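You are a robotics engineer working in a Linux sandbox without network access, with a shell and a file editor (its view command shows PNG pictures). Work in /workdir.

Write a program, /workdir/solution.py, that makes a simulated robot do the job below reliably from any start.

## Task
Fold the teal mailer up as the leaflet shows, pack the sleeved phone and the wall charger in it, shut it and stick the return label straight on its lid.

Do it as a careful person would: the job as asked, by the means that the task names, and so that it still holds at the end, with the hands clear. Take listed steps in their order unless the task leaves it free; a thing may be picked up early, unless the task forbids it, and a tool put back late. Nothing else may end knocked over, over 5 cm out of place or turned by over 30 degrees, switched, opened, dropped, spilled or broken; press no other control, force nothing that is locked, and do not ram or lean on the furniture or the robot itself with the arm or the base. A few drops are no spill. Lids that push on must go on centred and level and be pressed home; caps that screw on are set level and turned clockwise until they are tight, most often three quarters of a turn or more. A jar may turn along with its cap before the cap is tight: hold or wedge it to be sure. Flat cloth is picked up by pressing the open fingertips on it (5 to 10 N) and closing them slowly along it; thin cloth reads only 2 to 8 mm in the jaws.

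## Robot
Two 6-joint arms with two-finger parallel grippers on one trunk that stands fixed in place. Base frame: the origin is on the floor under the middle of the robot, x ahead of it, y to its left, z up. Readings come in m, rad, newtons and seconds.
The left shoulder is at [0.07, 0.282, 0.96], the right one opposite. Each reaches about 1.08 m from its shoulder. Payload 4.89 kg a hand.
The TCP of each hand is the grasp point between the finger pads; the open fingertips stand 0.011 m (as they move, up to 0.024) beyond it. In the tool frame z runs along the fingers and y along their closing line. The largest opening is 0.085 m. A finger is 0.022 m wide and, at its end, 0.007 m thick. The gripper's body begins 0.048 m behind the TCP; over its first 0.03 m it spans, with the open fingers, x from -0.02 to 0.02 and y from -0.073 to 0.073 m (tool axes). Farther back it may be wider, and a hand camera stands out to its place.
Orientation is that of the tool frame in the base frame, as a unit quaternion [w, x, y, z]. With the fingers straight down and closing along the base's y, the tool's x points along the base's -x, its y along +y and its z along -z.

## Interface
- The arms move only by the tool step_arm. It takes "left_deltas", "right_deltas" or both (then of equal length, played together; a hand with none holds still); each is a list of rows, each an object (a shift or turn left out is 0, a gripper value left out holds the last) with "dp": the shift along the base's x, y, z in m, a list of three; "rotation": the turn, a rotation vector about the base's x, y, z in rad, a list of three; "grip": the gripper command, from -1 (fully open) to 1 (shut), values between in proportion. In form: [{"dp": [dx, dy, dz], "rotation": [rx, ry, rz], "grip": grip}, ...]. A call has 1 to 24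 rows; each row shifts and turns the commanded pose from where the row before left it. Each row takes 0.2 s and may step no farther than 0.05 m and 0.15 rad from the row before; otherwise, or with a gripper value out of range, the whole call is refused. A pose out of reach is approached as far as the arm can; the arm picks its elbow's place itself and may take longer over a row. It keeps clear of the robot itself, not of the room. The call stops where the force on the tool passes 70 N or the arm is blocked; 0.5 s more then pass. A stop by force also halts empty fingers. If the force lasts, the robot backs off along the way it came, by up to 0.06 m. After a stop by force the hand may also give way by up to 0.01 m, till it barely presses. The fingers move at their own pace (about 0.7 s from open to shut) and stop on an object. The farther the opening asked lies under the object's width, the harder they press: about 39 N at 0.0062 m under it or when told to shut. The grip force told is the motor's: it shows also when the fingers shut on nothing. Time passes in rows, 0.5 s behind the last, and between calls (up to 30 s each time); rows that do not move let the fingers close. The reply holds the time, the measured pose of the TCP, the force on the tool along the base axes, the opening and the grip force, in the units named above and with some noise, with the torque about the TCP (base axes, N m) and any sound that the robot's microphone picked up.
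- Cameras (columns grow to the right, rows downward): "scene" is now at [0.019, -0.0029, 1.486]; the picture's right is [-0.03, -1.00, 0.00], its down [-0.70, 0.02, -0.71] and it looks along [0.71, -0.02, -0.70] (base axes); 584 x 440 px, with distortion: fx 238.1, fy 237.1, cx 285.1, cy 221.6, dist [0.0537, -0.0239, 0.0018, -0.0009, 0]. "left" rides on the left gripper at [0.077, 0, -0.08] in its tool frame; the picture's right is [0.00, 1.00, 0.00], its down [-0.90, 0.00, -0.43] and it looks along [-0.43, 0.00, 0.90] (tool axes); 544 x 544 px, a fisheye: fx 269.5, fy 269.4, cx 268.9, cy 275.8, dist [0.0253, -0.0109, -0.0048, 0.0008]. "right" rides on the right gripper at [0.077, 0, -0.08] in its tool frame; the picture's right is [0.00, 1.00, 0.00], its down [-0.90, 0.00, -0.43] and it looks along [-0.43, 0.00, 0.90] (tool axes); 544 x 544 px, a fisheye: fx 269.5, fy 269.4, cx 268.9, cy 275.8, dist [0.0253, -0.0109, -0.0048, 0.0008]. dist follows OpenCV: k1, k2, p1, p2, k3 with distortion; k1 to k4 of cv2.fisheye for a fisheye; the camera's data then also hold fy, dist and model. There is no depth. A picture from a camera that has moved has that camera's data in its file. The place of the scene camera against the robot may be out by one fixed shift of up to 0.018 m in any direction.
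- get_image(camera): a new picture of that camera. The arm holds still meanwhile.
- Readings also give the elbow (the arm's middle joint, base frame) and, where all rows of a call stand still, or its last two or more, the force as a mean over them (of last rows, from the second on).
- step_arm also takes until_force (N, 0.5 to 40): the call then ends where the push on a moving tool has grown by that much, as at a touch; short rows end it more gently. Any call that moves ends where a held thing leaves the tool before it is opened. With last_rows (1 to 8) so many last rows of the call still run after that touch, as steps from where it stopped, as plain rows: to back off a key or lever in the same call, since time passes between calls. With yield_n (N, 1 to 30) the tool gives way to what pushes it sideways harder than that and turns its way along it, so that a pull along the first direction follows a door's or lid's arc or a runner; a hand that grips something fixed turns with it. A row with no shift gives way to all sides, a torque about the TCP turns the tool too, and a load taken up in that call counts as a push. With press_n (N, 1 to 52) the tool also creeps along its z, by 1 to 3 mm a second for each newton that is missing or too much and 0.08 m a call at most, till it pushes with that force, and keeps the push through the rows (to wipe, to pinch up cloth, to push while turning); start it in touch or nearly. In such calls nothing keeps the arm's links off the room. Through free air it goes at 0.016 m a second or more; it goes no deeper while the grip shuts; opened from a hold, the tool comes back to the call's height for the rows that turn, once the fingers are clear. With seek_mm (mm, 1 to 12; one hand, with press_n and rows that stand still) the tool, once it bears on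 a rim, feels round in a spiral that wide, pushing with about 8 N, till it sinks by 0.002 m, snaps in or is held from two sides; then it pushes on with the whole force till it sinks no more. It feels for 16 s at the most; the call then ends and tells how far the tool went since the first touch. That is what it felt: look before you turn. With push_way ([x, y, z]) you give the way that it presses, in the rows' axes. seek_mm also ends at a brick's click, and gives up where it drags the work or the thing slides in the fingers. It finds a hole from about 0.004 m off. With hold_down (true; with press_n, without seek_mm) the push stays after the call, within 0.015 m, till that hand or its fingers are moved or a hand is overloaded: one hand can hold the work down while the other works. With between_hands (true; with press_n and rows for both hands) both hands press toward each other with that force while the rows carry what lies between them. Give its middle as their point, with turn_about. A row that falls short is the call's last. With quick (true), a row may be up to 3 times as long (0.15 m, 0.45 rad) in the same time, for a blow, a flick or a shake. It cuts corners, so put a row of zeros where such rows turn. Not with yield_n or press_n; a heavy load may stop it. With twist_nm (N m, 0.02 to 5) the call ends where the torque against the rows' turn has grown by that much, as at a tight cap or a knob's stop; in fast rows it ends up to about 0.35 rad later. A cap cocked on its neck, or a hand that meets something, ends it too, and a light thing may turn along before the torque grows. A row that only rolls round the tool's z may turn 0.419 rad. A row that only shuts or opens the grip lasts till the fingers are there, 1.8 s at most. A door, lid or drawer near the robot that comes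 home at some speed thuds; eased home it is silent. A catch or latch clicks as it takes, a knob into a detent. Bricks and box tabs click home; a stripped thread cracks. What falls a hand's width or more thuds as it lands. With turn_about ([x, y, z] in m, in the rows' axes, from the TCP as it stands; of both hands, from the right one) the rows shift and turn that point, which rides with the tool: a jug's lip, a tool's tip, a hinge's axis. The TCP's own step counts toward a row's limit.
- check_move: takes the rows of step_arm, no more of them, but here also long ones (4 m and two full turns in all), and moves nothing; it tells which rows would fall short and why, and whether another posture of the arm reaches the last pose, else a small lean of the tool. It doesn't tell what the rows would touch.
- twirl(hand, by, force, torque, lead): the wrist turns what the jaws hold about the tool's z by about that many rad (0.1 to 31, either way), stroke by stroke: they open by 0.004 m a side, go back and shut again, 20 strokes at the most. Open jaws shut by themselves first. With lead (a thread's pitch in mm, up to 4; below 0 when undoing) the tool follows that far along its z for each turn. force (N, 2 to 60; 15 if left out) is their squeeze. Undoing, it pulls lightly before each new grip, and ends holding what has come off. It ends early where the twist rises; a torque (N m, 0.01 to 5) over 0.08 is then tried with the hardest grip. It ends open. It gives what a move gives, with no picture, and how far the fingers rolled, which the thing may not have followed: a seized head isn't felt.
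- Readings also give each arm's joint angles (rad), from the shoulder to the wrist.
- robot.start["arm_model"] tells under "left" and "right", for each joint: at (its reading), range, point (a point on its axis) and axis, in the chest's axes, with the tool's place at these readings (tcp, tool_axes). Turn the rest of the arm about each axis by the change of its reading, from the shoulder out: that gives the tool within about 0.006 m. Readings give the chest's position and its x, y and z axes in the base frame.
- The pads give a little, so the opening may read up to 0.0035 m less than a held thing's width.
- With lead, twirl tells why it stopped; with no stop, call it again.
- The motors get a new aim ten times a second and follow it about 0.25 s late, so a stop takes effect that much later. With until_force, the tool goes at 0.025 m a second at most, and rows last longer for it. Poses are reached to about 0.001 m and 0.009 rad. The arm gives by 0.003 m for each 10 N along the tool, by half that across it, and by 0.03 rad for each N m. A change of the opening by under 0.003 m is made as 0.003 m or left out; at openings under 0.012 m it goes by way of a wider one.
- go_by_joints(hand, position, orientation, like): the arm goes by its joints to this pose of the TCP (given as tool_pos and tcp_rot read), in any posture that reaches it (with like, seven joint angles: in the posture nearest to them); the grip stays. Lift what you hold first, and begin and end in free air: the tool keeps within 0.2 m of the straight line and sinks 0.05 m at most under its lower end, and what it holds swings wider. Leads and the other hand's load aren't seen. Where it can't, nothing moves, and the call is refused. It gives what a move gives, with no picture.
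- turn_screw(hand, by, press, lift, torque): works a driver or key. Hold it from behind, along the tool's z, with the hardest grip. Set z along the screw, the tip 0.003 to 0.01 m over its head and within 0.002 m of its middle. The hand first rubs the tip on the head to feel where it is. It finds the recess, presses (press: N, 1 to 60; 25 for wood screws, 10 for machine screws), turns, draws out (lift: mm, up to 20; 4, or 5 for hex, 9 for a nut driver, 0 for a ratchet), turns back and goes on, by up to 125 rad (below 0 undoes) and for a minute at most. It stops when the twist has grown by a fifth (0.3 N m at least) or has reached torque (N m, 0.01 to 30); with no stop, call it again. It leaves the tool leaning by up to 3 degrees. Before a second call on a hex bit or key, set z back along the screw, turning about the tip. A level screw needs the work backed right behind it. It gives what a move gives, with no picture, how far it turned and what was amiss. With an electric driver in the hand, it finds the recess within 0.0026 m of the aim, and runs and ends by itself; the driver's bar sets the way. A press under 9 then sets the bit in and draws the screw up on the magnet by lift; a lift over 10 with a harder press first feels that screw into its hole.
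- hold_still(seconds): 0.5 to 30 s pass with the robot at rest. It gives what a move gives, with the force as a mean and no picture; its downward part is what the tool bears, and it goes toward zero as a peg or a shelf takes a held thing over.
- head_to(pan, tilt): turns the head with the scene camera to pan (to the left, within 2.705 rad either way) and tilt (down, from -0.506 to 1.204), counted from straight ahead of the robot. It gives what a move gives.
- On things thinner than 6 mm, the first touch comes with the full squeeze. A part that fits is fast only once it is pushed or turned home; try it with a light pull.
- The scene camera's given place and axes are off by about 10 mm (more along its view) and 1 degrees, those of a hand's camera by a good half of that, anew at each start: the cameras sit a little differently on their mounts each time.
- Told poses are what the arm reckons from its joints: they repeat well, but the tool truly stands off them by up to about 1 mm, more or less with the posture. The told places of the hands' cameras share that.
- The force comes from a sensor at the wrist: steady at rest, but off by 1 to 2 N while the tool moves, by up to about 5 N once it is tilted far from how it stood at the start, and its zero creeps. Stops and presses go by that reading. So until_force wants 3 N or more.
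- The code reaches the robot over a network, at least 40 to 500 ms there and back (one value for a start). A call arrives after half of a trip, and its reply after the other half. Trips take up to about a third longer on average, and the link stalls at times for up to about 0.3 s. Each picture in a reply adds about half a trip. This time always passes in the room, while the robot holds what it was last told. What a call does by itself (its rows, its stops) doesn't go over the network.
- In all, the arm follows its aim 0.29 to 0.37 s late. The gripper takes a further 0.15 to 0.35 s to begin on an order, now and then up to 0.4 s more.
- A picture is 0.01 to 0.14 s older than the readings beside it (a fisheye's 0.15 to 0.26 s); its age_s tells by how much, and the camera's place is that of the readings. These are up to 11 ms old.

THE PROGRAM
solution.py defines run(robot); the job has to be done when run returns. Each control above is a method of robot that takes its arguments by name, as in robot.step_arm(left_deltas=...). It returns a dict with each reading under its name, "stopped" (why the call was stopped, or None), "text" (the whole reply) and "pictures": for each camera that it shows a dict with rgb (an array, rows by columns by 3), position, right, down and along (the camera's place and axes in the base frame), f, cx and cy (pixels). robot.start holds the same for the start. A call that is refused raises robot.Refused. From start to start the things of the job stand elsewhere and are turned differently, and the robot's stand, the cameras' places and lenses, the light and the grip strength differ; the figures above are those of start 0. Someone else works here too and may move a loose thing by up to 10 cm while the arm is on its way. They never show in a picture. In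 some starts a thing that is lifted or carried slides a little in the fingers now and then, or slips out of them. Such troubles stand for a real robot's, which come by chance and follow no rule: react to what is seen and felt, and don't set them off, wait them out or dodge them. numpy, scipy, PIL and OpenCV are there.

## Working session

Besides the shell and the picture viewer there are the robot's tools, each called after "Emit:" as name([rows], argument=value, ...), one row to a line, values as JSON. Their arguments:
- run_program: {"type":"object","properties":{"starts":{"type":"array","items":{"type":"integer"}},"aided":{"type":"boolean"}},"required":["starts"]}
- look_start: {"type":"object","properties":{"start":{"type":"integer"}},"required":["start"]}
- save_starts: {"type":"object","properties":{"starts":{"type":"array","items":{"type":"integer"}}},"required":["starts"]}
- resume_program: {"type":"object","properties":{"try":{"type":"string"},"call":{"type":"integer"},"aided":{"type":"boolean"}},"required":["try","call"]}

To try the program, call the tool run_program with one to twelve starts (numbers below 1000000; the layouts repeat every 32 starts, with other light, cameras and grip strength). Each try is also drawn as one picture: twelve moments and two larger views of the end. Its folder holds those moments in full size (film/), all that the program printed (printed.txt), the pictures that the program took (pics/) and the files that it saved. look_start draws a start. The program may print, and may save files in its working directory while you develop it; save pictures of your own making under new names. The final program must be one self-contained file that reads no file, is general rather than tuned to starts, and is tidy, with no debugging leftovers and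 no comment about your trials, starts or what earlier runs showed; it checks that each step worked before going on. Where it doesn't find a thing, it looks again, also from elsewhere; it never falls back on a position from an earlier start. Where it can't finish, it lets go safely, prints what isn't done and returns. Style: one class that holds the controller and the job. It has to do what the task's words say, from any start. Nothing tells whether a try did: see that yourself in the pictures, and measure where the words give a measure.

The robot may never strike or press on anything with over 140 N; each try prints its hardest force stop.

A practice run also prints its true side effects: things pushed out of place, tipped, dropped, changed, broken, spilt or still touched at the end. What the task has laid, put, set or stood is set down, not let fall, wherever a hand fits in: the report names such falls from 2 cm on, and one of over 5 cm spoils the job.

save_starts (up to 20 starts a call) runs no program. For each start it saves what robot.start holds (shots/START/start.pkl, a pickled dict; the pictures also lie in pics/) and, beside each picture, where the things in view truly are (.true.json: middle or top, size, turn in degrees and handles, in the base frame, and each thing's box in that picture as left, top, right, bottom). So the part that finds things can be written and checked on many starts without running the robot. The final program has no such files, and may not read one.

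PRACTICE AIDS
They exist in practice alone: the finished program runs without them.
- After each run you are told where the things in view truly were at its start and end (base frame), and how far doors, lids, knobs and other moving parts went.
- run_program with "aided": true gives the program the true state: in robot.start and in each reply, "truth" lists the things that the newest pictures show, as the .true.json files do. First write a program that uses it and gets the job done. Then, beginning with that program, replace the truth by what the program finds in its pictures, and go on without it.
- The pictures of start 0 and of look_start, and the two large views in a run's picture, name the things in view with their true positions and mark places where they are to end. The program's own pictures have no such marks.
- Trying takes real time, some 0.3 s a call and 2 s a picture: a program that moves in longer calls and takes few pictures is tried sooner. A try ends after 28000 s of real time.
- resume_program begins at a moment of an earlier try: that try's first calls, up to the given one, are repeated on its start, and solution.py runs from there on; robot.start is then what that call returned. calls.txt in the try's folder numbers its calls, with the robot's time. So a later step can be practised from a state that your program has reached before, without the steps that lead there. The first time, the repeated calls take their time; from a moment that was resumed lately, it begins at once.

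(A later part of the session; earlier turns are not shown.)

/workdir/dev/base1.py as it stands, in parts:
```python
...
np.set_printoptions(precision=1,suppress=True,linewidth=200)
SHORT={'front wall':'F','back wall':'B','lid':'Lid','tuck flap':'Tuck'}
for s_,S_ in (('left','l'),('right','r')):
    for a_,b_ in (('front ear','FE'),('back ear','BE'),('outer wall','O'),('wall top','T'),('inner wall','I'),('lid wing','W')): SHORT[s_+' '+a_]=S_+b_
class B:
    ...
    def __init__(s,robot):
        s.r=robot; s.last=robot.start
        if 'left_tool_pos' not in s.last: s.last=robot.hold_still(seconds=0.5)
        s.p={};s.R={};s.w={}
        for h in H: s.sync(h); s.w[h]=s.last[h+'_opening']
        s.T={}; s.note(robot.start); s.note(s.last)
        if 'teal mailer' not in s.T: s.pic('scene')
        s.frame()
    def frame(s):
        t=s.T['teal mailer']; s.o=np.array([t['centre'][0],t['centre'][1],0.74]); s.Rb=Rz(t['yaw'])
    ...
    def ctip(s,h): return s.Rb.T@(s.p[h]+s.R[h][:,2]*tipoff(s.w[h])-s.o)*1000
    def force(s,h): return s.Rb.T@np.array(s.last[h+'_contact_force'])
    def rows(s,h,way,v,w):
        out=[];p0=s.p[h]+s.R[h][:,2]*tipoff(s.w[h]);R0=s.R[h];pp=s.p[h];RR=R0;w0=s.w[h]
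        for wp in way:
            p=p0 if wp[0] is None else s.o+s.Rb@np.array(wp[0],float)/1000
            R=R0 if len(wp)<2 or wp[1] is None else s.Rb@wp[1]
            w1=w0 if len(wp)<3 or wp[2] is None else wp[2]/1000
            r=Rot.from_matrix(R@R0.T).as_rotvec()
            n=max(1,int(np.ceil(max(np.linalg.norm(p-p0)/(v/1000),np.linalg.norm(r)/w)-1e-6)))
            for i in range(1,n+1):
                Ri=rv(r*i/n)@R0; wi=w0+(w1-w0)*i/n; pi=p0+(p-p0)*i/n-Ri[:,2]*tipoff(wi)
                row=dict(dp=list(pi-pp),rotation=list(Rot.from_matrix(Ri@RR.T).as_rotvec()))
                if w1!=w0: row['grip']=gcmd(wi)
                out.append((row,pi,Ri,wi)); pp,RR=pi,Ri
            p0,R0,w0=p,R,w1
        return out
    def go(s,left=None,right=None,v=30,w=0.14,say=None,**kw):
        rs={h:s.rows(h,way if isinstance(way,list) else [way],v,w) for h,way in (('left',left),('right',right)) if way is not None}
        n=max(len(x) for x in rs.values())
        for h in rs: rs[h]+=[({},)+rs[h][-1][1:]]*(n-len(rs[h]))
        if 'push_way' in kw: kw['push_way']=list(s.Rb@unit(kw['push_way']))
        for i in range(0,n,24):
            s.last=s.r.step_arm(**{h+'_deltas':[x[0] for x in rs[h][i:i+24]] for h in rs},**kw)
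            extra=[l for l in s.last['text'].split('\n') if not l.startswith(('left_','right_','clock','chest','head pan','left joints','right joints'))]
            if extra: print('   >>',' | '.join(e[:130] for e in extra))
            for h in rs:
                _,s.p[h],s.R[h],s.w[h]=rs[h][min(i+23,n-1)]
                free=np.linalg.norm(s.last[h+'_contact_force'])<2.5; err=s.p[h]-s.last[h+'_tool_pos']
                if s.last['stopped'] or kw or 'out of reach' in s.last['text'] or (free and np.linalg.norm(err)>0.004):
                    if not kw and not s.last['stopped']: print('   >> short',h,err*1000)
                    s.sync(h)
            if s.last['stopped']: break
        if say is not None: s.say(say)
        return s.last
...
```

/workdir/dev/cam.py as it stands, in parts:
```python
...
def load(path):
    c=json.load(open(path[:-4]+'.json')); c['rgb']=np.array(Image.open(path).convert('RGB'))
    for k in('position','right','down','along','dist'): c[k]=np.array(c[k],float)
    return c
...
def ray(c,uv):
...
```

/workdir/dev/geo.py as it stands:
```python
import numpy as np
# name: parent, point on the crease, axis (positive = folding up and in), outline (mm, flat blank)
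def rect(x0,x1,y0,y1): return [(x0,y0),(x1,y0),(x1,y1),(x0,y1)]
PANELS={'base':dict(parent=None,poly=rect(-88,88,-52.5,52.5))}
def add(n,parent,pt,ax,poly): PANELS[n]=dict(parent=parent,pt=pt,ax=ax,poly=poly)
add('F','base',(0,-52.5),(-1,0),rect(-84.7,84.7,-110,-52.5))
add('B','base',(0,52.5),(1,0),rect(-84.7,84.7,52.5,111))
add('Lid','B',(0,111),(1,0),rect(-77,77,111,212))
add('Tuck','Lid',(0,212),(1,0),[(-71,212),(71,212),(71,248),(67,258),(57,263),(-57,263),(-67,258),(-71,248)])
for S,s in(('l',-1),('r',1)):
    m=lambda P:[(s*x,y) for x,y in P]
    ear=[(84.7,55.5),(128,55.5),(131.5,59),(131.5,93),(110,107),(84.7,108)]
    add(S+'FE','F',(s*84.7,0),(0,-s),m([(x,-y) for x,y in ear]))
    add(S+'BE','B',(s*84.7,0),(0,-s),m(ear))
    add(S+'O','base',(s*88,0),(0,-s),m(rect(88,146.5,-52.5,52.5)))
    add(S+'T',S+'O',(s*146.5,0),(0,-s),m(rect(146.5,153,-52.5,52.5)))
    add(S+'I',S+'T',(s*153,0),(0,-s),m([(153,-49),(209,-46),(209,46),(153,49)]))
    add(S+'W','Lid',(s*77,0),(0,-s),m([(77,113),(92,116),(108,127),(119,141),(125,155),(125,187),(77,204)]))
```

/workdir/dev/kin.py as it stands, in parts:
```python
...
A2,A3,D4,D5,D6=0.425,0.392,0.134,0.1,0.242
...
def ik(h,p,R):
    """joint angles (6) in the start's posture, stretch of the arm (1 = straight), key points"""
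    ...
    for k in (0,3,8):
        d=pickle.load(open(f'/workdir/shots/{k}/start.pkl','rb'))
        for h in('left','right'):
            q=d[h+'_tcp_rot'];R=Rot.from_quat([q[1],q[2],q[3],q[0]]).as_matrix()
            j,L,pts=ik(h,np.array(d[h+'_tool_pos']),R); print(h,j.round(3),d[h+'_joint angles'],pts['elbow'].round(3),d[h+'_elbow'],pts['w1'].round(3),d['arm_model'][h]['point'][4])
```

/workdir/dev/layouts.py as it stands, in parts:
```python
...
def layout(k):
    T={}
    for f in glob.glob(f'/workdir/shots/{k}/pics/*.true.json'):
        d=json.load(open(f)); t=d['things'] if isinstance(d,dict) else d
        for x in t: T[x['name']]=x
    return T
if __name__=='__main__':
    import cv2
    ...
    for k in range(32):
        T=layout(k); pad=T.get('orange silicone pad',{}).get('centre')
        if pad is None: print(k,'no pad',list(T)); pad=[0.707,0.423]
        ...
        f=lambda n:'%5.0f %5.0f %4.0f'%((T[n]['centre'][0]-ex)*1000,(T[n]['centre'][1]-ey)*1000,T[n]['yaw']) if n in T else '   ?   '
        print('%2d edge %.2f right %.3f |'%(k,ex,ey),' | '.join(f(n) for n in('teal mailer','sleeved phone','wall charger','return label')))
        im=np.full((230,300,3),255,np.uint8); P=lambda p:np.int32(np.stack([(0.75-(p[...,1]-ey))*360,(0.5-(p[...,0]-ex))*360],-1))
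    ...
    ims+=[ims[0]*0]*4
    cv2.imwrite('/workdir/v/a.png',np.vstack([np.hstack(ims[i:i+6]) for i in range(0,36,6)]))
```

```bash
cd /workdir; cat > dev/lsim.py <<'EOF'
"""A local stand-in for the simulated robot: floating compliant grippers, the blank with plastic creases."""
import numpy as np, mujoco, pickle, copy, cv2, sys, os
sys.path.insert(0,'/workdir/dev')
from scipy.spatial.transform import Rotation as Rot
from geo import PANELS
from kin import ik
import cam as camlib
from layouts import layout
H=('left','right'); ZT=0.74; ROOT=0.13
LONG={'F':'front wall','B':'back wall','Lid':'lid','Tuck':'tuck flap'}
for s_,S_ in (('left','l'),('right','r')):
    for a_,b_ in (('front ear','FE'),('back ear','BE'),('outer wall','O'),('wall top','T'),('inner wall','I'),('lid wing','W')): LONG[S_+b_]=s_+' '+a_
CLEN=dict(F=169,B=169,Lid=154,Tuck=142,FE=53,BE=53,O=105,T=105,I=98,W=90)
def fm(a): return ' '.join('%.5f'%x for x in np.ravel(a))
def build(L):
    meshes=[]
    def mesh(n,V): meshes.append(f'<mesh name="{n}" vertex="{fm(np.array(V)/1000)}"/>'); return n
    def prism(n,poly,z0,z1): return mesh(n,[(x,y,z) for x,y in poly for z in(z0,z1)])
    def panel(n,org):
        p=PANELS[n]; o=np.array(p.get('pt',(0,0)),float); out=''
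        poly=np.array(p['poly'],float)
        g=f'<geom name="c_{n}" class="card" type="mesh" mesh="{prism("m"+n,poly-o,-1.5,1.5)}"/>'
        if n=='base' or n[-1] in 'OT' or n in('F','B','Lid'):
            c=(poly.min(0)+poly.max(0))/2-o; h=(poly.max(0)-poly.min(0))/2
            g=f'<geom name="c_{n}" class="card" type="box" pos="{fm([*c/1000,0])}" size="{fm([*h/1000,.0015])}"/>'
        kids=''.join(panel(k,o) for k,q in PANELS.items() if q['parent']==n)
        if n=='base': return f'<body name="base" pos="{fm([*L["box"][:2],ZT+.0015])}" euler="0 0 {L["box"][2]}"><freejoint/>{g}{kids}</body>'
        rng='-10 100' if n[-1] in 'TI' else '-100 178'
        return f'<body name="{n}" pos="{fm([*(o-org)/1000,0])}"><joint name="j{n}" axis="{p["ax"][0]} {p["ax"][1]} 0" stiffness="1" damping="0.002" armature="2e-5" range="{rng}"/>{g}{kids}</body>'
    def hand(h):
        out=f'<body name="{h}" gravcomp="1"><inertial pos="0 0 0" mass="1" diaginertia="0.004 0.004 0.004"/>'
        for i,a in enumerate(('1 0 0','0 1 0','0 0 1')): out+=f'<joint name="{h}s{i}" type="slide" axis="{a}" stiffness="4500" damping="400"/>'
        out+=f'<joint name="{h}b" type="ball" stiffness="33" damping="3"/><body name="{h}tcp" pos="0 0 {ROOT}" gravcomp="1">'
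        out+=f'<geom name="{h}_palm" class="g" type="box" pos="0 0 -.063" size=".019 .025 .015"/><geom name="{h}_body" class="g" type="cylinder" pos="0 0 -.112" size=".0385 .034"/><geom name="{h}_wrist" class="g" type="cylinder" pos="0 0 -.22" size=".042 .075"/>'
        out+=f'<geom name="{h}_cam" class="g" type="box" pos=".079 0 -.086" size=".014 .018 .014" group="1"/><geom name="{h}_bracket" class="g" type="box" pos=".055 0 -.11" size=".025 .012 .012" group="1"/>'
        for k,e in(('a',0),('b',180)):
            J=np.array([0,50.2,-33.5])
            fol=mesh(h+k+'fol',np.array([(s*x,y,z) for s in(1,-1) for x,y,z in((11.1,47,6),(11.1,51,5),(11.5,56.5,-6),(13.5,73.2,-40),(13.5,68,-45),(13.5,46,-37),(12,46,-26))])-J)
            out+=f'''<body euler="0 0 {e}" gravcomp="1"><body pos="0 .0132 -.0775" gravcomp="1"><joint name="{h}{k}1" class="f" range="0 45.6"/><geom name="{h}_link{k}" class="g" type="box" pos="0 .0185 .022" euler="-40.06 0 0" size=".0195 .005 .033"/>
            <body pos="0 .037 .044" gravcomp="1"><joint name="{h}{k}2" class="f"/><geom name="{h}_pad{k}" class="g" type="box" pos="0 -.00445 .02575" size=".011 .00325 .01875" friction="0.9"/><geom name="{h}_fol{k}" class="g" type="mesh" mesh="{fol}"/></body></body>
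            <body pos="0 .0306 -.0835" gravcomp="1"><joint name="{h}{k}3" class="f"/><geom name="{h}_outer{k}" class="g" type="capsule" fromto="0 .0315 -.0038 0 .0376 .0435" size=".007"/><geom name="{h}_drv{k}" class="g" type="capsule" fromto="0 0 0 0 .0315 -.0038" size=".008"/></body></body>'''
        return out+'</body></body>'
    eq=''.join(f'<joint joint1="{h}{a}" joint2="{h}a1" polycoef="0 {c} 0 0 0" solref="0.003 1" solimp=".99 .999 .001"/>' for h in H for a,c in(('a2',-1),('a3',1),('b1',1),('b2',-1),('b3',1)))
    ex,ey=L['edge']
    def item(n,size,m,c): return f'<body name="{n}" pos="{fm([*L[n][:2],ZT+size[2]/2])}" euler="0 0 {L[n][2]}"><freejoint/><geom name="{n}" type="box" size="{fm(np.array(size)/2)}" mass="{m}" rgba="{c} 1" contype="8" conaffinity="15"/></body>'
    bodies=panel('base',None)+hand('left').replace('class="g"','class="g" contype="2" conaffinity="13"')+hand('right').replace('class="g"','class="g" contype="4" conaffinity="11"')
    return f'''<mujoco><option timestep="0.001" integrator="implicitfast" cone="elliptic" impratio="10"><flag multiccd="enable"/></option>
    <default><geom solref="0.004 1" solimp=".95 .99 .001" friction="0.45" contype="1" conaffinity="15"/>
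    <default class="card"><geom density="170" rgba=".2 .55 .55 1" friction="0.35"/></default><default class="g"><geom mass="0.02" rgba=".15 .15 .16 1" friction="0.35"/></default>
    <default class="f"><joint axis="1 0 0" armature="0.002" damping="0.05"/></default></default>
    <asset>{"".join(meshes)}</asset><worldbody><geom name="table" type="box" pos="{fm([ex+.3,ey+.8,ZT-.015])}" size=".3 .8 .015" rgba=".85 .68 .4 1"/>
    <geom name="floor" type="box" pos="0 0 -.1" size="4 4 .1" rgba=".45 .45 .52 1"/>
    <geom name="leaflet" type="box" pos="{fm([ex+.4875,ey+.355,.88])}" euler="0 20.5 0" size=".002 .2125 .15" rgba=".95 .95 .95 1"/>
    <geom name="block" type="box" pos="{fm([*L['block'][:2],ZT+.026])}" euler="0 0 {L['block'][2]}" size=".02 .033 .026" rgba=".2 .2 .25 1"/>
    {bodies}{item('phone',(.126,.059,.017),.2,'.8 .5 .6')}{item('charger',(.064,.036,.022),.05,'.95 .95 .95')}</worldbody>
    <equality>{eq}</equality><actuator>{"".join(f'<position name="{h}" joint="{h}a1" kp="120" kv="2" forcerange="-4.4 4.4"/>' for h in H)}</actuator></mujoco>'''
def q_of_w(w): return np.radians(40.06)-np.arcsin((w/2-0.0055)/0.0575)
def w_of_q(q): return 2*(0.0055+0.0575*np.sin(np.radians(40.06)-q))
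def segdist(a,b,c,d):
    t=np.linspace(0,1,12)[:,None]; P=a+(b-a)*t; e=d-c; u=np.clip((P-c)@e/(e@e),0,1)[:,None]; return np.linalg.norm(P-c-u*e,axis=1).min()
LIM=np.array([[-2.97,2.97],[-1.66,1.95],[.035,2.86],[-1.15,4.76],[-2.97,2.97],[-3.05,3.05]])
class Refused(Exception): pass
class Robot:
    Refused=Refused
    def __init__(s,k=0,setf=1.0,box=None,camerr=0,seed=0):
        T=layout(k); pad=T.get('orange silicone pad',{'centre':[0.707,0.423]})['centre']
        g=lambda n:[*T[n]['centre'][:2],T[n]['yaw']]
        lb=g('return label'); a=np.radians(lb[2]); blk=[lb[0]-np.sin(a)*.0175,lb[1]+np.cos(a)*.0175,lb[2]]
        s.L=dict(edge=(pad[0]-.077,pad[1]-.8),box=box or g('teal mailer'),phone=g('sleeved phone'),charger=g('wall charger'),block=blk,label=lb)
        s.m=m=mujoco.MjModel.from_xml_string(build(s.L)); s.d=mujoco.MjData(m); s.setf=setf
        s.st=pickle.load(open(f'/workdir/shots/{k}/start.pkl','rb'))
        s.names=[n for n in PANELS if n!='base']; s.jid=np.array([m.joint('j'+n).id for n in s.names]); s.qa=m.jnt_qposadr[s.jid]
        s.len=np.array([CLEN.get(n,CLEN.get(n[1:])) for n in s.names])/169; s.tm=np.zeros(len(s.names)); s.c=s.tm+.54; s.t0=s.tm*0
        s.p={};s.R={};s.w={};s.wa={};s.worst={};s.touch={};s.film=[];s.film_dt=None;s.next_film=0;s.latched={}
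        for h in H:
            q=s.st[h+'_tcp_rot']; s.p[h]=np.array(s.st[h+'_tool_pos']); s.R[h]=Rot.from_quat([*q[1:],q[0]]).as_matrix(); s.w[h]=s.wa[h]=.085
            s.aim(h,s.p[h],s.R[h]); a=m.joint(h+'s0').qposadr[0]; s.d.qpos[a:a+7]=m.qpos_spring[a:a+7]
        rng=np.random.default_rng(seed); s.cerr={h:(rng.normal(size=3)*.003*camerr,rng.normal(size=3)*.005*camerr) for h in H+('scene',)}
        s.pictures=False; s.tick(5); s.start=s.reply(None); s.start['arm_model']=s.st['arm_model']; s.start['pictures']=s.st['pictures']
    def aim(s,h,p,R):
        a=s.m.joint(h+'s0').qposadr[0]; q=Rot.from_matrix(R).as_quat(); s.m.qpos_spring[a:a+7]=[*(p-R[:,2]*ROOT),q[3],*q[:3]]
    def tick(s,n=1):
        m,d=s.m,s.d
        for i in range(n):
            th=np.degrees(d.qpos[s.qa]); rev=np.sign(th)!=np.sign(s.t0+1e-9)
            s.tm=np.maximum(s.tm,np.abs(th)); on=np.abs(th)>s.tm-8; s.c+=on*(.62-s.c)*.02/2.5
            full=s.c*s.setf*np.maximum(np.abs(th)-10,0)*np.sign(th); sb=np.maximum(s.tm-s.c*s.setf*np.maximum(s.tm-10,0),10)
            s.t0=np.where((np.abs(full)>np.abs(s.t0))&(np.abs(th)>=s.tm-8),full,s.t0); s.t0=np.clip(s.t0,th-sb,th+sb)
            m.jnt_stiffness[s.jid]=s.len*np.interp(s.tm,[10,45,130],[.17,.21,.16])/np.radians(sb); m.qpos_spring[s.qa]=np.radians(s.t0)
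            for S in 'lr':
                i3=[s.names.index(S+x) for x in 'OTI']
                if abs(th[i3[0]]-90)<4 and th[i3[1]]+th[i3[2]]>176 and S not in s.latched: s.latched[S]=d.time; s.sound=True
                if S in s.latched: m.jnt_stiffness[s.jid[i3]]=8; m.qpos_spring[s.qa[i3]]=np.pi/2
            for j,h in enumerate(H):
                s.wa[h]+=np.clip(s.w[h]-s.wa[h],-.0024,.0024); d.ctrl[j]=q_of_w(s.wa[h])+(.05 if s.wa[h]<1e-4 else 0)
            mujoco.mj_step(m,d,nstep=20)
            for c in range(d.ncon):
                a,b=sorted((m.geom(d.contact.geom1[c]).name,m.geom(d.contact.geom2[c]).name),key=lambda x:not x.startswith(H)) if int(d.time*50)%3==0 else ('','')
                if a.startswith(H):
                    f=np.zeros(6); mujoco.mj_contactForce(m,d,c,f); k=(a.rstrip('ab') if 'cam' not in a else a,b.rstrip('ab') if b.startswith(H) else b); s.touch[k]=max(s.touch.get(k,0),f[0])
            if s.film_dt and d.time>=s.next_film: s.film.append((d.time,d.qpos.copy())); s.next_film=d.time+s.film_dt
    def pose(s,h): b=s.d.body(h+'tcp'); return b.xpos.copy(),b.xmat.reshape(3,3).copy()
    def force(s,h):
        j=s.m.joint(h+'s0'); a=j.qposadr[0]; v=j.dofadr[0]; return s.d.qfrc_constraint[v:v+3].copy()
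    def check(s):
        caps={}
        for h in H:
            p,R=s.p[h],s.R[h]; q,L,k=ik(h,p,R); q[3]=(q[3]+1.3)%(2*np.pi)-1.3
            def note(n,v): s.worst[n]=max(s.worst.get(n,-9),v)
            note(h+' stretch',L); note(h+' limit',np.max(np.maximum(LIM[:,0]-q,q-LIM[:,1]))); note(h+' sing',abs(np.cos(q[4])))
            caps[h]=[(k['elbow']+k['l']*.127,k['w1'],.045),(k['w1'],k['w1b']-k['l']*.02,.05),(k['w1b'],k['w2'],.05),(k['w2']-R[:,2]*.02,p-R[:,2]*.1,.043)]
            for a,b,r in caps[h]:
                P=a+(b-a)*np.linspace(0,1,8)[:,None]; note(h+' table',-(np.hypot(np.maximum(s.L['edge'][0]-P[:,0],0),np.maximum(P[:,2]-ZT,0))-r).min())
        note('arms',-min(segdist(a,b,c,d)-r-t for a,b,r in caps['left'] for c,d,t in caps['right']))
    def report(s):
        w=s.worst; bad=[f'{k} {v:.2f}' for k,v in w.items() if v>(.985 if 'stretch' in k else .95 if 'sing' in k else -.08 if 'limit' in k else -.015)]
        out=' '.join(f'{a[0]}.{a.split("_")[1]}-{b[2:] if b[:2]=="c_" else b}:{f:.0f}' for (a,b),f in s.touch.items() if f>.05)+(' !! '+', '.join(bad) if bad else ''); s.worst={}; s.touch={}; return out
    def angles(s): return dict(zip(s.names,np.degrees(s.d.qpos[s.qa])))
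    def truth(s):
        out=[]
        for n,b in(('teal mailer','base'),('sleeved phone','phone'),('wall charger','charger')):
            B=s.d.body(b); R=B.xmat.reshape(3,3); out.append(dict(name=n,centre=list(B.xpos),yaw=np.degrees(np.arctan2(R[1,0],R[0,0])),tilt=np.degrees(np.arccos(min(1,R[2,2])))))
        out.append(dict(name='return label',centre=[*s.L['label'][:2],.7925],yaw=s.L['label'][2]))
        out.append(dict(name='orange silicone pad',centre=[s.L['edge'][0]+.077,s.L['edge'][1]+.8,.753],yaw=-90))
        return dict(things=out+[dict(name='teal mailer '+LONG[n],now=a) for n,a in s.angles().items()])
    def reply(s,stopped):
        r=dict(stopped=stopped,text=stopped or '',clock=s.d.time,truth=s.truth())
        if getattr(s,'sound',0): r['text']+='\nsound: a click'; s.sound=False
        for h in H:
            p,R=s.pose(h); q=Rot.from_matrix(R).as_quat(); r[h+'_tool_pos']=p; r[h+'_tcp_rot']=np.array([q[3],*q[:3]]); r[h+'_contact_force']=s.force(h)
            r[h+'_opening']=max(0,w_of_q(s.d.joint(h+'a1').qpos[0])); r[h+'_finger_force']=abs(s.d.actuator(h).force[0])/.113; r[h+'_moment']=np.zeros(3)
            j=ik(h,p,R)[0]; r[h+'_joint angles']=np.insert(j,2,0)
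        return r
    def step_arm(s,left_deltas=None,right_deltas=None,until_force=None,quick=False):
        rows={h:r for h,r in zip(H,(left_deltas,right_deltas)) if r is not None}; n=len(next(iter(rows.values()))); k=3 if quick else 1
        if not 1<=n<=24 or any(len(r)!=n for r in rows.values()): raise Refused('row count')
        for r in rows.values():
            for x in r:
                if np.linalg.norm(x.get('dp',0))>.05*k+1e-9 or np.linalg.norm(x.get('rotation',0))>.15*k+1e-9 or abs(x.get('grip',0))>1: raise Refused('row too long')
        s.tick(5); f0={h:s.force(h) for h in H}; stopped=None
        for i in range(n):
            st={h:(s.p[h].copy(),s.R[h].copy(),np.array(r[i].get('dp',[0,0,0.])),np.array(r[i].get('rotation',[0,0,0.]))) for h,r in rows.items()}; N=10
            for h,r in rows.items():
                if 'grip' in r[i]:
                    s.w[h]=(1-r[i]['grip'])/2*.085
                    if not st[h][2].any() and not st[h][3].any(): N=max(N,int(abs(s.w[h]-s.wa[h])/.0024)+10)
                if until_force: N=max(N,int(np.linalg.norm(st[h][2])/.025/.02))
            for j in range(1,N+1):
                for h,(p,R,dp,dr) in st.items():
                    s.p[h]=p+dp*j/N; s.R[h]=Rot.from_rotvec(dr*j/N).as_matrix()@R; s.aim(h,s.p[h],s.R[h])
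                s.tick()
                for h,(p,R,dp,dr) in st.items():
                    if np.linalg.norm(s.force(h))>70: stopped='the force on the tool passed 70 N'
                    if until_force and dp.any() and -(s.force(h)-f0[h])@dp/np.linalg.norm(dp)>until_force: stopped='touch: the push has grown'
                if stopped: break
            s.check()
            if stopped: break
        s.tick(25); return s.reply(stopped)
    def hold_still(s,seconds): s.tick(int(seconds/.02)+5); return s.reply(None)
    def render(s,pos,dirs,group=None,maxd=5):
        n=len(dirs); gid=np.zeros(n,np.int32); dist=np.zeros(n); nor=np.zeros(3*n)
        mujoco.mj_multiRay(s.m,s.d,np.array(pos,float),np.ascontiguousarray(dirs).ravel(),group,1,-1,gid,dist,nor,n,maxd)
        nor=nor.reshape(-1,3); sh=.62+.3*nor[:,2]-.14*nor[:,0]+.08*nor[:,1]
        return np.where(gid[:,None]<0,.6,s.m.geom_rgba[gid,:3]*(sh[:,None]+.15))*255,gid,dist
    def get_image(s,camera):
        s.tick(10); c=dict(s.st['pictures'][camera])
        if camera!='scene':
            p,R=s.pose(camera); c.update(position=p+R@[.077,0,-.08],right=R@[0,1,0.],down=R@[-.9024,0,-.431],along=R@[-.431,0,.9024])
        if s.pictures:
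            dp,dr=s.cerr[camera]; A=np.column_stack([c['right'],c['down'],c['along']]); A2=A@Rot.from_rotvec(dr).as_matrix()
            t=dict(c,position=c['position']+A@dp,right=A2[:,0],down=A2[:,1],along=A2[:,2]); h,w=c['rgb'].shape[:2]
            uv=np.stack(np.meshgrid(np.arange(w),np.arange(h)),-1).reshape(-1,2); rgb=s.render(t['position'],camlib.ray(t,uv),np.array([1,0,1,1,1,1],np.uint8))[0]
            c['rgb']=cv2.GaussianBlur(np.clip(rgb,0,255).reshape(h,w,3).astype(np.uint8),(0,0),.7)
        return dict(pictures={camera:c},truth=s.truth(),text='')
    def view(s,az=-60,el=35,dist=.75,size=330,at=None,fov=.36):
        B=s.d.body('base'); at=B.xpos+[0,0,.06] if at is None else at; a,e=np.radians([az,el])
        f=np.array([np.cos(a)*np.cos(e),-np.sin(a)*np.cos(e),-np.sin(e)]); r=np.cross(f,[0,0,1]); r/=np.linalg.norm(r); u=np.cross(f,r)
        g=np.linspace(-fov,fov,size); X,Y=np.meshgrid(g,g*.8); D=f+X[...,None]*r+Y[...,None]*u; D=D[np.linspace(0,size-1,int(size*.8)).astype(int)]; D/=np.linalg.norm(D,axis=-1,keepdims=True)
        rgb,gid,dist=s.render(at-f*dist,D.reshape(-1,3)); rgb=rgb.reshape(*D.shape); gid=gid.reshape(D.shape[:2])
        dark=s.m.geom_rgba[gid,0]<.16; rgb[dark]*=2.4
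        ed=(gid!=np.roll(gid,1,0))|(gid!=np.roll(gid,1,1)); rgb[ed]*=.45; return np.clip(rgb,0,255).astype(np.uint8)
    def sheet(s,path,frames=None,n=12,cols=4,views=((-35,30),),**kw):
        fr=frames or [s.film[i] for i in np.linspace(0,len(s.film)-1,min(n,len(s.film))).astype(int)]; keep=s.d.qpos.copy(); ims=[]
        for t,q in fr:
            s.d.qpos[:]=q; mujoco.mj_kinematics(s.m,s.d); mujoco.mj_comPos(s.m,s.d)
            for az,el in views:
                im=s.view(az,el,**kw); cv2.putText(im,str(t) if isinstance(t,str) else '%.1f'%t,(3,14),0,.5,(255,0,0),1); ims.append(im)
        s.d.qpos[:]=keep; mujoco.mj_forward(s.m,s.d); ims+=[ims[0]*0]*(-len(ims)%cols)
        cv2.imwrite(path,np.vstack([np.hstack(ims[i:i+cols]) for i in range(0,len(ims),cols)])[...,::-1])
    def save(s,path):
        pickle.dump(dict({k:getattr(s,k) for k in('tm','c','t0','p','R','w','wa','latched')},qpos=s.d.qpos.copy(),time=s.d.time),open(path,'wb'))
    def load(s,path):
        k=pickle.load(open(path,'rb')); s.d.qpos[:]=k.pop('qpos'); s.d.time=k.pop('time'); s.__dict__.update(k)
        for h in H: s.aim(h,s.p[h],s.R[h])
        s.tick(3); s.start=dict(s.start,**s.reply(None))
if __name__=='__main__':
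    import time
    r=Robot(0); t=time.time()
    r.step_arm(right_deltas=[dict(dp=[.015,.015,-.025],grip=1)]*10); print(time.time()-t,r.d.time,r.reply(None)['right_opening'],r.report())
    r.sheet('/workdir/v/a.png',[(0,r.d.qpos.copy())],views=((-35,30),(0,20),(60,40),(0,89)),size=450); print(time.time()-t)
EOF
python3 dev/lsim.py
```

```text
0.318953275680542 2.6999999999998137 0 
0.6214401721954346
```

View /workdir/v/a.png

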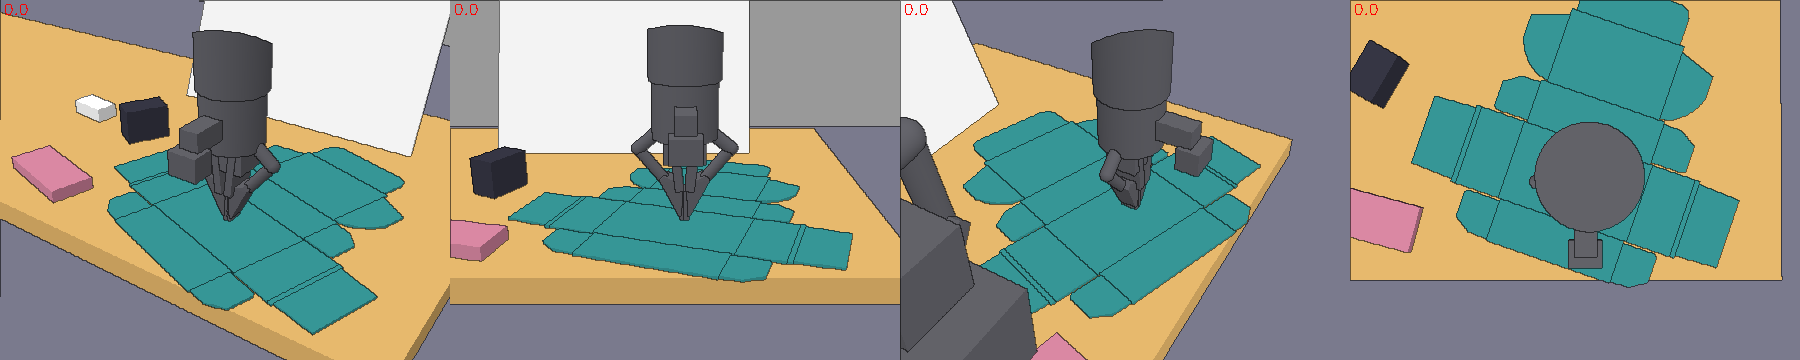

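```bash
mkdir -p /workdir/src; cd /workdir; cat > src/a_head.py <<'EOF'
"""Folds the teal mailer, packs the phone and the charger, shuts the lid and labels it.

Lengths are in mm and angles in degrees.  The mailer's frame lies on the table under the
middle of its base: x to the right as seen from its front wall, y toward the lid, z up.
"""
from collections import namedtuple

import cv2
import numpy as np
from scipy.optimize import least_squares
from scipy.spatial.transform import Rotation

HANDS = ('left', 'right')
SIDE = {'left': -1, 'right': 1}
OTHER = {'left': 'right', 'right': 'left'}
X, Y, Z = np.eye(3)
TABLE = 740.0
CARD = 3.0
SHUT = 1.5          # opening at which the two fingers work as one without squeezing

# A waypoint of the fingertips; a field left at None stays as it was.
Way = namedtuple('Way', 'tip rot gap speed wait', defaults=(None, None, None, None, 0.0))


class Failed(Exception):
    """A step did not work and cannot be made good."""


def cos(a):
    return np.cos(np.radians(a))


def sin(a):
    return np.sin(np.radians(a))


def wrap(a):
    return (a + 180.0) % 360.0 - 180.0


def unit(v):
    v = np.asarray(v, float)
    return v / np.linalg.norm(v)


def turn(axis, angle):
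    return Rotation.from_rotvec(unit(axis) * np.radians(angle)).as_matrix()


def angle_between(a, b):
    return np.degrees(Rotation.from_matrix(a @ b.T).magnitude())


def tool(along, camera):
    """Tool axes with the fingers pointing `along` and the camera on the side `camera`."""
    z = unit(along)
    x = unit(np.asarray(camera, float) - z * np.dot(camera, z))
    return np.column_stack([x, np.cross(z, x), z])


def span(a, b, step):
    """Values from just after a to b, at most `step` apart."""
    return np.linspace(a, b, int(np.ceil(abs(b - a) / step - 1e-9)) + 1)[1:]


def overhang(gap):
    """How far the fingertips stand beyond the TCP at this opening."""
    return np.sqrt(57.5 ** 2 - (gap / 2 - 5.5) ** 2) - 33.0


def posture(hand, tcp, rot):
    """Heading of the arm, the three wrist angles and the stretch (1 = straight) for a pose."""
    side = -SIDE[hand]
    wrist = tcp - 242.0 * rot[:, 2] - [60.0, 420.0 * side, 960.0]
    heading = np.arctan2(wrist[1], wrist[0]) + side * np.arcsin(min(1.0, 134.0 / np.hypot(*wrist[:2])))
    local = turn(Z, -np.degrees(heading)) @ rot @ turn(Y, 180)
    pitch, swing, roll = Rotation.from_matrix(local).as_euler('YXZ', degrees=True)
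    ahead = wrist @ [np.cos(heading), np.sin(heading), 0.0] - 100.0 * cos(pitch)
    stretch = np.hypot(ahead, wrist[2] + 100.0 * sin(pitch)) / 817.0
    return np.array([np.degrees(heading), pitch, swing, roll]), stretch


def orientation(angles):
    """The tool axes that go with the angles of `posture`."""
    local = Rotation.from_euler('YXZ', angles[1:], degrees=True).as_matrix()
    return turn(Z, angles[0]) @ local @ turn(Y, 180)
EOF
cat > src/c_motion.py <<'EOF'


class MailerJob:
    """The controller and the job."""

    def __init__(self, robot):
        self.robot = robot
        self.now = robot.start
        self.aim = {hand: self.measured(hand) for hand in HANDS}
        self.origin, self.axes = np.zeros(3), np.eye(3)
        self.angles = {}

    # ------------------------------------------------------------------ readings

    def measured(self, hand):
        w, x, y, z = self.now[hand + '_tcp_rot']
        rot = Rotation.from_quat([x, y, z, w]).as_matrix()
        gap = float(np.clip(self.gap(hand), 0.0, 85.0))
        return Way(1000.0 * np.asarray(self.now[hand + '_tool_pos']) + overhang(gap) * rot[:, 2], rot, gap)

    def gap(self, hand):
        return 1000.0 * self.now[hand + '_opening']

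    def force(self, hand):
        return np.asarray(self.now[hand + '_contact_force'], float)

    # ------------------------------------------------------------------ the mailer's frame

    def world(self, point):
        return self.origin + self.axes @ np.asarray(point, float)

    def local(self, point):
        return (np.asarray(point, float) - self.origin) @ self.axes

    def at(self, point, rot=None, gap=None, speed=None):
        """A waypoint given in the mailer's frame."""
        return Way(self.world(point), None if rot is None else self.axes @ rot, gap, speed)

    # ------------------------------------------------------------------ motion

    def sample(self, hand, path, speed):
        """The aim after each row along a path of waypoints."""
        last, out = self.aim[hand], []
        for way in path:
            goal = Way(*(old if new is None else new for old, new in zip(last[:3], way[:3])))
            ends = [w.tip - overhang(w.gap) * w.rot[:, 2] for w in (last, goal)]
            swing = Rotation.from_matrix(goal.rot @ last.rot.T).as_rotvec()
            a, b = posture(hand, ends[0], last.rot)[0], posture(hand, ends[1], goal.rot)[0]
            by_joints = np.abs(b - a).max() > 40.0
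            rows = int(np.ceil(np.linalg.norm(goal.tip - last.tip) / (0.2 * (way.speed or speed)) - 1e-6))
            rows = max(rows, int(np.ceil(np.linalg.norm(swing) / 0.145)), int(goal.gap != last.gap))
            while rows:
                part = [last]
                for t in np.arange(1, rows + 1) / rows:
                    rot = orientation(a + t * (b - a)) if by_joints else \
                        Rotation.from_rotvec(t * swing).as_matrix() @ last.rot
                    gap = goal.gap if min(goal.gap, last.gap) < 15.0 else last.gap + t * (goal.gap - last.gap)
                    part.append(Way(last.tip + t * (goal.tip - last.tip), rot, gap))
                steps = [self.row(p, q) for p, q in zip(part, part[1:])]
                if all(np.linalg.norm(s['dp']) < 0.0495 and np.linalg.norm(s['rotation']) < 0.149 for s in steps):
                    out += part[1:]
                    break
                rows += 1
            out += [goal] * int(round(way.wait / 0.2))
            last = goal
        return out

    @staticmethod
    def row(old, new):
        shift = new.tip - overhang(new.gap) * new.rot[:, 2] - old.tip + overhang(old.gap) * old.rot[:, 2]
        row = dict(dp=(shift / 1000.0).tolist(),
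                   rotation=Rotation.from_matrix(new.rot @ old.rot.T).as_rotvec().tolist())
        if new.gap != old.gap:
            row['grip'] = float(np.clip(1.0 - new.gap / 42.5, -1.0, 1.0))
        return row

    def move(self, paths, speed=240.0, touch=None):
        """Takes the hands along their paths together; tells why it stopped early, if it did."""
        aims = {hand: self.sample(hand, path, speed) for hand, path in paths.items()}
        aims = {hand: rows for hand, rows in aims.items() if rows}
        total = max(map(len, aims.values()), default=0)
        for first in range(0, total, 24):
            count, call = min(24, total - first), {}
            for hand, rows in aims.items():
                if first < len(rows):
                    part = [self.aim[hand]] + (rows + rows[-1:] * total)[first:first + count]
                    call[hand + '_deltas'] = [self.row(p, q) for p, q in zip(part, part[1:])]
                    self.aim[hand] = part[-1]
            if touch:
                call['until_force'] = touch
            self.now = self.robot.step_arm(**call)
            stopped = self.now['stopped'] or ('out of reach' if 'out of reach' in self.now['text'] else None)
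            if stopped:
                for hand in aims:
                    self.take_measured(hand)
                return stopped
        return None

    def take_measured(self, hand):
        tip, rot, gap = self.measured(hand)[:3]
        keep = self.aim[hand].gap
        self.aim[hand] = Way(tip + (overhang(keep) - overhang(gap)) * rot[:, 2], rot, keep)

    def go(self, hand, path, speed=240.0, touch=None):
        return self.move({hand: path}, speed, touch)

    def grip(self, hand, gap):
        """Opens or shuts the fingers with the hand at rest, and waits for them."""
        tip, rot, old = self.aim[hand][:3]
        self.now = self.robot.step_arm(**{hand + '_deltas': [dict(grip=float(np.clip(1.0 - gap / 42.5, -1.0, 1.0)))]})
        self.aim[hand] = Way(tip + (overhang(gap) - overhang(old)) * rot[:, 2], rot, gap)
        return self.gap(hand)

    def rest(self, seconds):
        self.now = self.robot.hold_still(seconds=seconds)
EOF
cat > src/e_fold.py <<'EOF'

    # ------------------------------------------------------------------ folding

    def fold_back_wall(self):
        """The left hand clamps the front wall and the base; the right one swings the lid over."""
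        clamp = tool(Y, -X)
        finger = tool([-cos(30), 0.25, -sin(30)], Z)

        def clamp_at(tilt, depth=0.0):
            rot = turn(X, tilt)
            return self.at([-30, self.edge, 0] + rot @ [0, -44 + depth - self.edge, 1.5], rot @ clamp)

        def under_wing(angle, x=100.0):
            reach, behind = 122.0, 13.0
            return self.at([x, 52.5 + reach * cos(angle) + behind * sin(angle),
                            1.5 + reach * sin(angle) - behind * cos(angle)])

        self.move({'left': [self.at([-30, -190, 120], clamp, 30), self.at([-30, -135, 1.5]), clamp_at(0)._replace(speed=120)],
                   'right': [self.at([170, 172, 120], finger, SHUT), self.at([145, 172, 14], speed=150)]})
        self.grip('left', 0)
        self.go('left', [clamp_at(6), clamp_at(12)], 60)
        self.say('tilted')
        self.go('right', [self.at([100, 172, 14])], 100)
        self.go('left', [clamp_at(0), clamp_at(-1.5)], 60)
        self.say('level')
        self.go('right', [under_wing(a) for a in span(12, 144, 11)] + [Way(wait=3.0)], 130)
        self.say('over')
        self.go('right', [under_wing(a) for a in span(144, 66, 20)] + [under_wing(66, 170)])
        self.grip('left', 30)
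        self.go('left', [clamp_at(0, -95)])
        self.say('back wall')

    def hold_base(self, hand, x=25, y=20, lean=(0.36, 0.45)):
        """The path on which a hand comes to press on the base, leaning out of the other's way."""
        s = SIDE[hand]
        rot = tool([-s * lean[0], lean[1], -1], -Y)
        low = CARD + 11 * abs(rot[2, 0]) + 7.5 * abs(rot[2, 1])
        spot = np.array([s * x, y, low])
        return [self.at(spot - 130 * rot[:, 2], rot, SHUT), self.at(spot - 12 * rot[:, 2]), self.at(spot, speed=60),
                self.at(spot - 8 * Z, speed=60)]

    def leave_base(self, hand):
        tip, rot = self.aim[hand][:2]
        return [Way(tip + 12 * Z, speed=80), Way(tip + 12 * Z - 130 * rot[:, 2])]

    def fold_front_wall(self):
        finger = tool([0, cos(41), -sin(41)], -Y)

        def under_wall(angle):
            behind = 1.5 + 11 * abs(cos(max(angle, 41) - 41))
            return self.at([-35, -52.5 - 45 * cos(angle) - behind * sin(angle), 1.5 + 45 * sin(angle) - behind * cos(angle)])

        self.move({'left': [self.at([-35, -150, -22], finger, SHUT), self.at([-35, -125, -22])],
                   'right': [self.at([170, 0, 150])] + self.hold_base('right', 25, 22, (0.55, 0.1))})
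        self.say('held')
        self.go('left', [self.at([-35, -97, -20])] + [under_wall(a) for a in span(0, 142, 12)] + [Way(wait=3.0)], 70)
        self.say('over')
        self.go('left', [under_wall(a) for a in span(142, 70, 24)] + [self.at([-60, -120, 60])], 150)
        self.say('front wall')

    def fold_ears(self, hand):
        """One finger sweeps the back ear and then the front ear round, past square."""
        s = SIDE[hand]
        finger = tool([-s * cos(35), 0, -sin(35)], -Y)
        path = [self.at([s * 200, -60, 110], finger, SHUT)]
        for end in (1, -1):
            def behind_ear(angle, height=24.0):
                reach, behind = 34.0, 1.5 + 11 * abs(cos(angle)) + 4 * abs(sin(angle))
                return self.at([s * (84.7 + reach * cos(angle) + behind * sin(angle)),
                                end * (58.0 - reach * sin(angle) + behind * cos(angle)), height])
            path += [self.at([s * 160, end * 80, 50]), self.at([s * 117, end * 80, 24])]
            path += [behind_ear(a)._replace(speed=70) for a in span(0, 160, 20)] + [Way(wait=2.0)]
            self.go(hand, path)
            self.say('over')
            path = [behind_ear(a)._replace(speed=120) for a in span(160, 80, 27)] + [self.at([s * 150, end * 20, 50])]
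        self.go(hand, path)
        self.say('ears')
EOF
cat > src/z_dev.py <<'EOF'


SHORT={'front wall':'F','back wall':'B','lid':'Lid','tuck flap':'Tuck'}
for s_,S_ in (('left','l'),('right','r')):
    for a_,b_ in (('front ear','FE'),('back ear','BE'),('outer wall','O'),('wall top','T'),('inner wall','I'),('lid wing','W')): SHORT[s_+' '+a_]=S_+b_
np.set_printoptions(precision=1,suppress=True,linewidth=200)
class Spy:
    def __init__(s,r): s.r=r; s.T={}; s.start=r.start; s.Refused=r.Refused; s.note(r.start); s.n=0
    def note(s,r):
        t=r.get('truth') or []
        s.T.update({x['name']:x for x in (t['things'] if isinstance(t,dict) else t)})
    def __getattr__(s,n):
        f=getattr(s.r,n)
        def g(**kw):
            r=f(**kw); s.note(r); s.n+=1
            if n!='get_image':
                extra=[l for l in r['text'].split('\n') if l and not l.startswith(('left_','right_','clock','chest','head pan','left joints','right joints'))]
                if extra: print('   >>',' | '.join(e[:170] for e in extra))
            return r
        return g
class Dev(MailerJob):
    def __init__(s,robot):
        s.raw=robot; spy=Spy(robot); s.shown={}
        if 'left_tool_pos' not in spy.start: spy.start=spy.hold_still(seconds=0.5)
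        super().__init__(spy); s.T=spy.T; s.frames=[]
    def true_frame(s):
        t=s.T['teal mailer']; s.origin=np.array([t['centre'][0]*1000,t['centre'][1]*1000,TABLE]); s.axes=turn(Z,t['yaw'])
        if 'orange silicone pad' in s.T: s.front=s.T['orange silicone pad']['centre'][0]*1000-77
        s.edge=(s.front-s.origin[0])
    def say(s,t=''):
        a={SHORT[n[12:]]:round(float(x['now'])) for n,x in s.T.items() if n[12:] in SHORT}
        ch=' '.join(f'{k}={v}' for k,v in a.items() if abs(v-s.shown.get(k,0))>=1); s.shown.update(a)
        b=s.T.get('teal mailer'); bx=''
        if b:
            d=s.local(np.array(b['centre'])*1000); dy=wrap(b['yaw']-np.degrees(np.arctan2(s.axes[1,0],s.axes[0,0])))
            bx='box(%.0f %.0f y%.0f t%.0f)'%(d[0],d[1],dy,b['tilt'])
        hs=' '.join('%s(%.0f %.0f %.0f)F(%.0f %.0f %.0f)w%.0f'%(h[0],*s.local(s.measured(h).tip),*(s.force(h)@s.axes),s.gap(h)) for h in HANDS)
        rep=''
        if hasattr(s.raw,'report'): rep='\n        '+s.raw.report(); s.frames.append((t,s.raw.d.qpos.copy()))
        print('%5.1f #%d %s: %s %s %s'%(s.now['clock'],s.robot.n,t,ch,bx,hs)+rep)
EOF
cat > dev/lt.py <<'EOF'
import sys,glob; sys.path.insert(0,'/workdir/dev')
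from lsim import *
def code(): return ''.join(open(f).read() for f in sorted(glob.glob('/workdir/src/*.py')))
def make(k=0,y=None,state=None,over=37,**kw):
    ns={}; exec(compile(code(),'sol','exec'),ns)
    box=None
    if y is not None:
        pad=layout(k)['orange silicone pad']['centre']; box=[pad[0]-.077+over/1000,y,-90]
    r=Robot(k,box=box,**kw)
    if state: r.load('/workdir/v/%s.pkl'%state)
    j=ns['Dev'](r); j.true_frame()
    for h in H: j.aim[h]=ns['Way'](r.p[h]*1000+r.R[h][:,2]*ns['overhang'](r.w[h]*1000),r.R[h],r.w[h]*1000)
    return r,j,ns
EOF
cat > dev/t1.py <<'EOF'
from lt import *
r,j,ns=make(0,y=-0.15)
j.fold_back_wall(); j.true_frame(); j.fold_front_wall(); j.true_frame(); j.fold_ears('left')
r.save('/workdir/v/s1.pkl')
r.sheet('/workdir/v/a.png',j.frames,cols=4,views=((-35,30),),size=420)
EOF
cd dev; time python3 t1.py
```

```text
  9.1 #4 tilted: B=-1 Lid=-1 box(-0 -1 y0 t12) l(-30 -44 0)F(0 0 0)w3 r(145 172 14)F(0 0 0)w1
        l.pad-base:7 l.pad-F:4
 11.5 #6 level: F=2 B=10 Lid=4 rW=12 box(-2 0 y1 t2) l(-31 -44 5)F(-1 -0 1)w3 r(101 172 13)F(1 0 -2)w1
        l.pad-base:21 l.pad-F:8 r.fol-rW:2 r.link-rW:0
 18.1 #8 over: F=1 B=114 Lid=6 rW=68 box(-1 -1 y-1 t0) l(-32 -44 2)F(-2 -1 -0)w3 r(101 -37 84)F(2 1 1)w1
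        l.pad-base:27 l.pad-F:10 r.fol-rW:2 r.pad-rW:3
 22.0 #11 back wall: F=0 B=63 Lid=0 rW=38 box(-0 -1 y-1 t0) l(-30 -139 1)F(0 0 0)w30 r(170 114 108)F(0 0 0)w2
        l.pad-base:10 l.pad-F:5 r.pad-rW:2
 26.8 #12 held:  box(-0 0 y0 t0) l(-35 -125 -22)F(0 0 0)w1 r(25 22 7)F(9 -0 26)w1
        r.pad-base:28
 34.2 #14 over: F=136 lFE=-2 rFE=-2 box(-1 2 y-1 t0) l(-35 -21 33)F(-0 -6 5)w1 r(20 23 7)F(0 1 19)w1
        r.pad-base:26 l.fol-F:2 l.pad-F:4
 35.8 #15 front wall: F=79 lFE=0 rFE=0 box(-1 2 y-1 t0) l(-60 -120 60)F(0 0 0)w2 r(19 23 7)F(0 1 19)w1
        r.pad-base:19 l.pad-F:4
 44.6 #17 over: B=58 lBE=141 box(9 -4 y-1 t0) l(-58 33 24)F(-2 -1 1)w1 r(22 19 7)F(2 -1 21)w1
        r.pad-base:29 l.pad-lBE:55 r.body-rW:0
 52.0 #19 over: F=72 B=63 lFE=142 lBE=81 box(9 -4 y-1 t0) l(-58 -33 24)F(-1 1 1)w1 r(21 20 7)F(0 -0 19)w1
        r.pad-base:21 l.pad-lBE:2 l.fol-lFE:1 l.pad-lFE:3
 53.6 #20 ears: F=79 lFE=84 box(9 -4 y-1 t0) l(-150 -20 50)F(0 0 0)w2 r(21 20 7)F(0 -0 19)w1
        r.pad-base:19 l.pad-lFE:2
real	0m12.507s
user	0m11.793s
sys	0m0.271s
```

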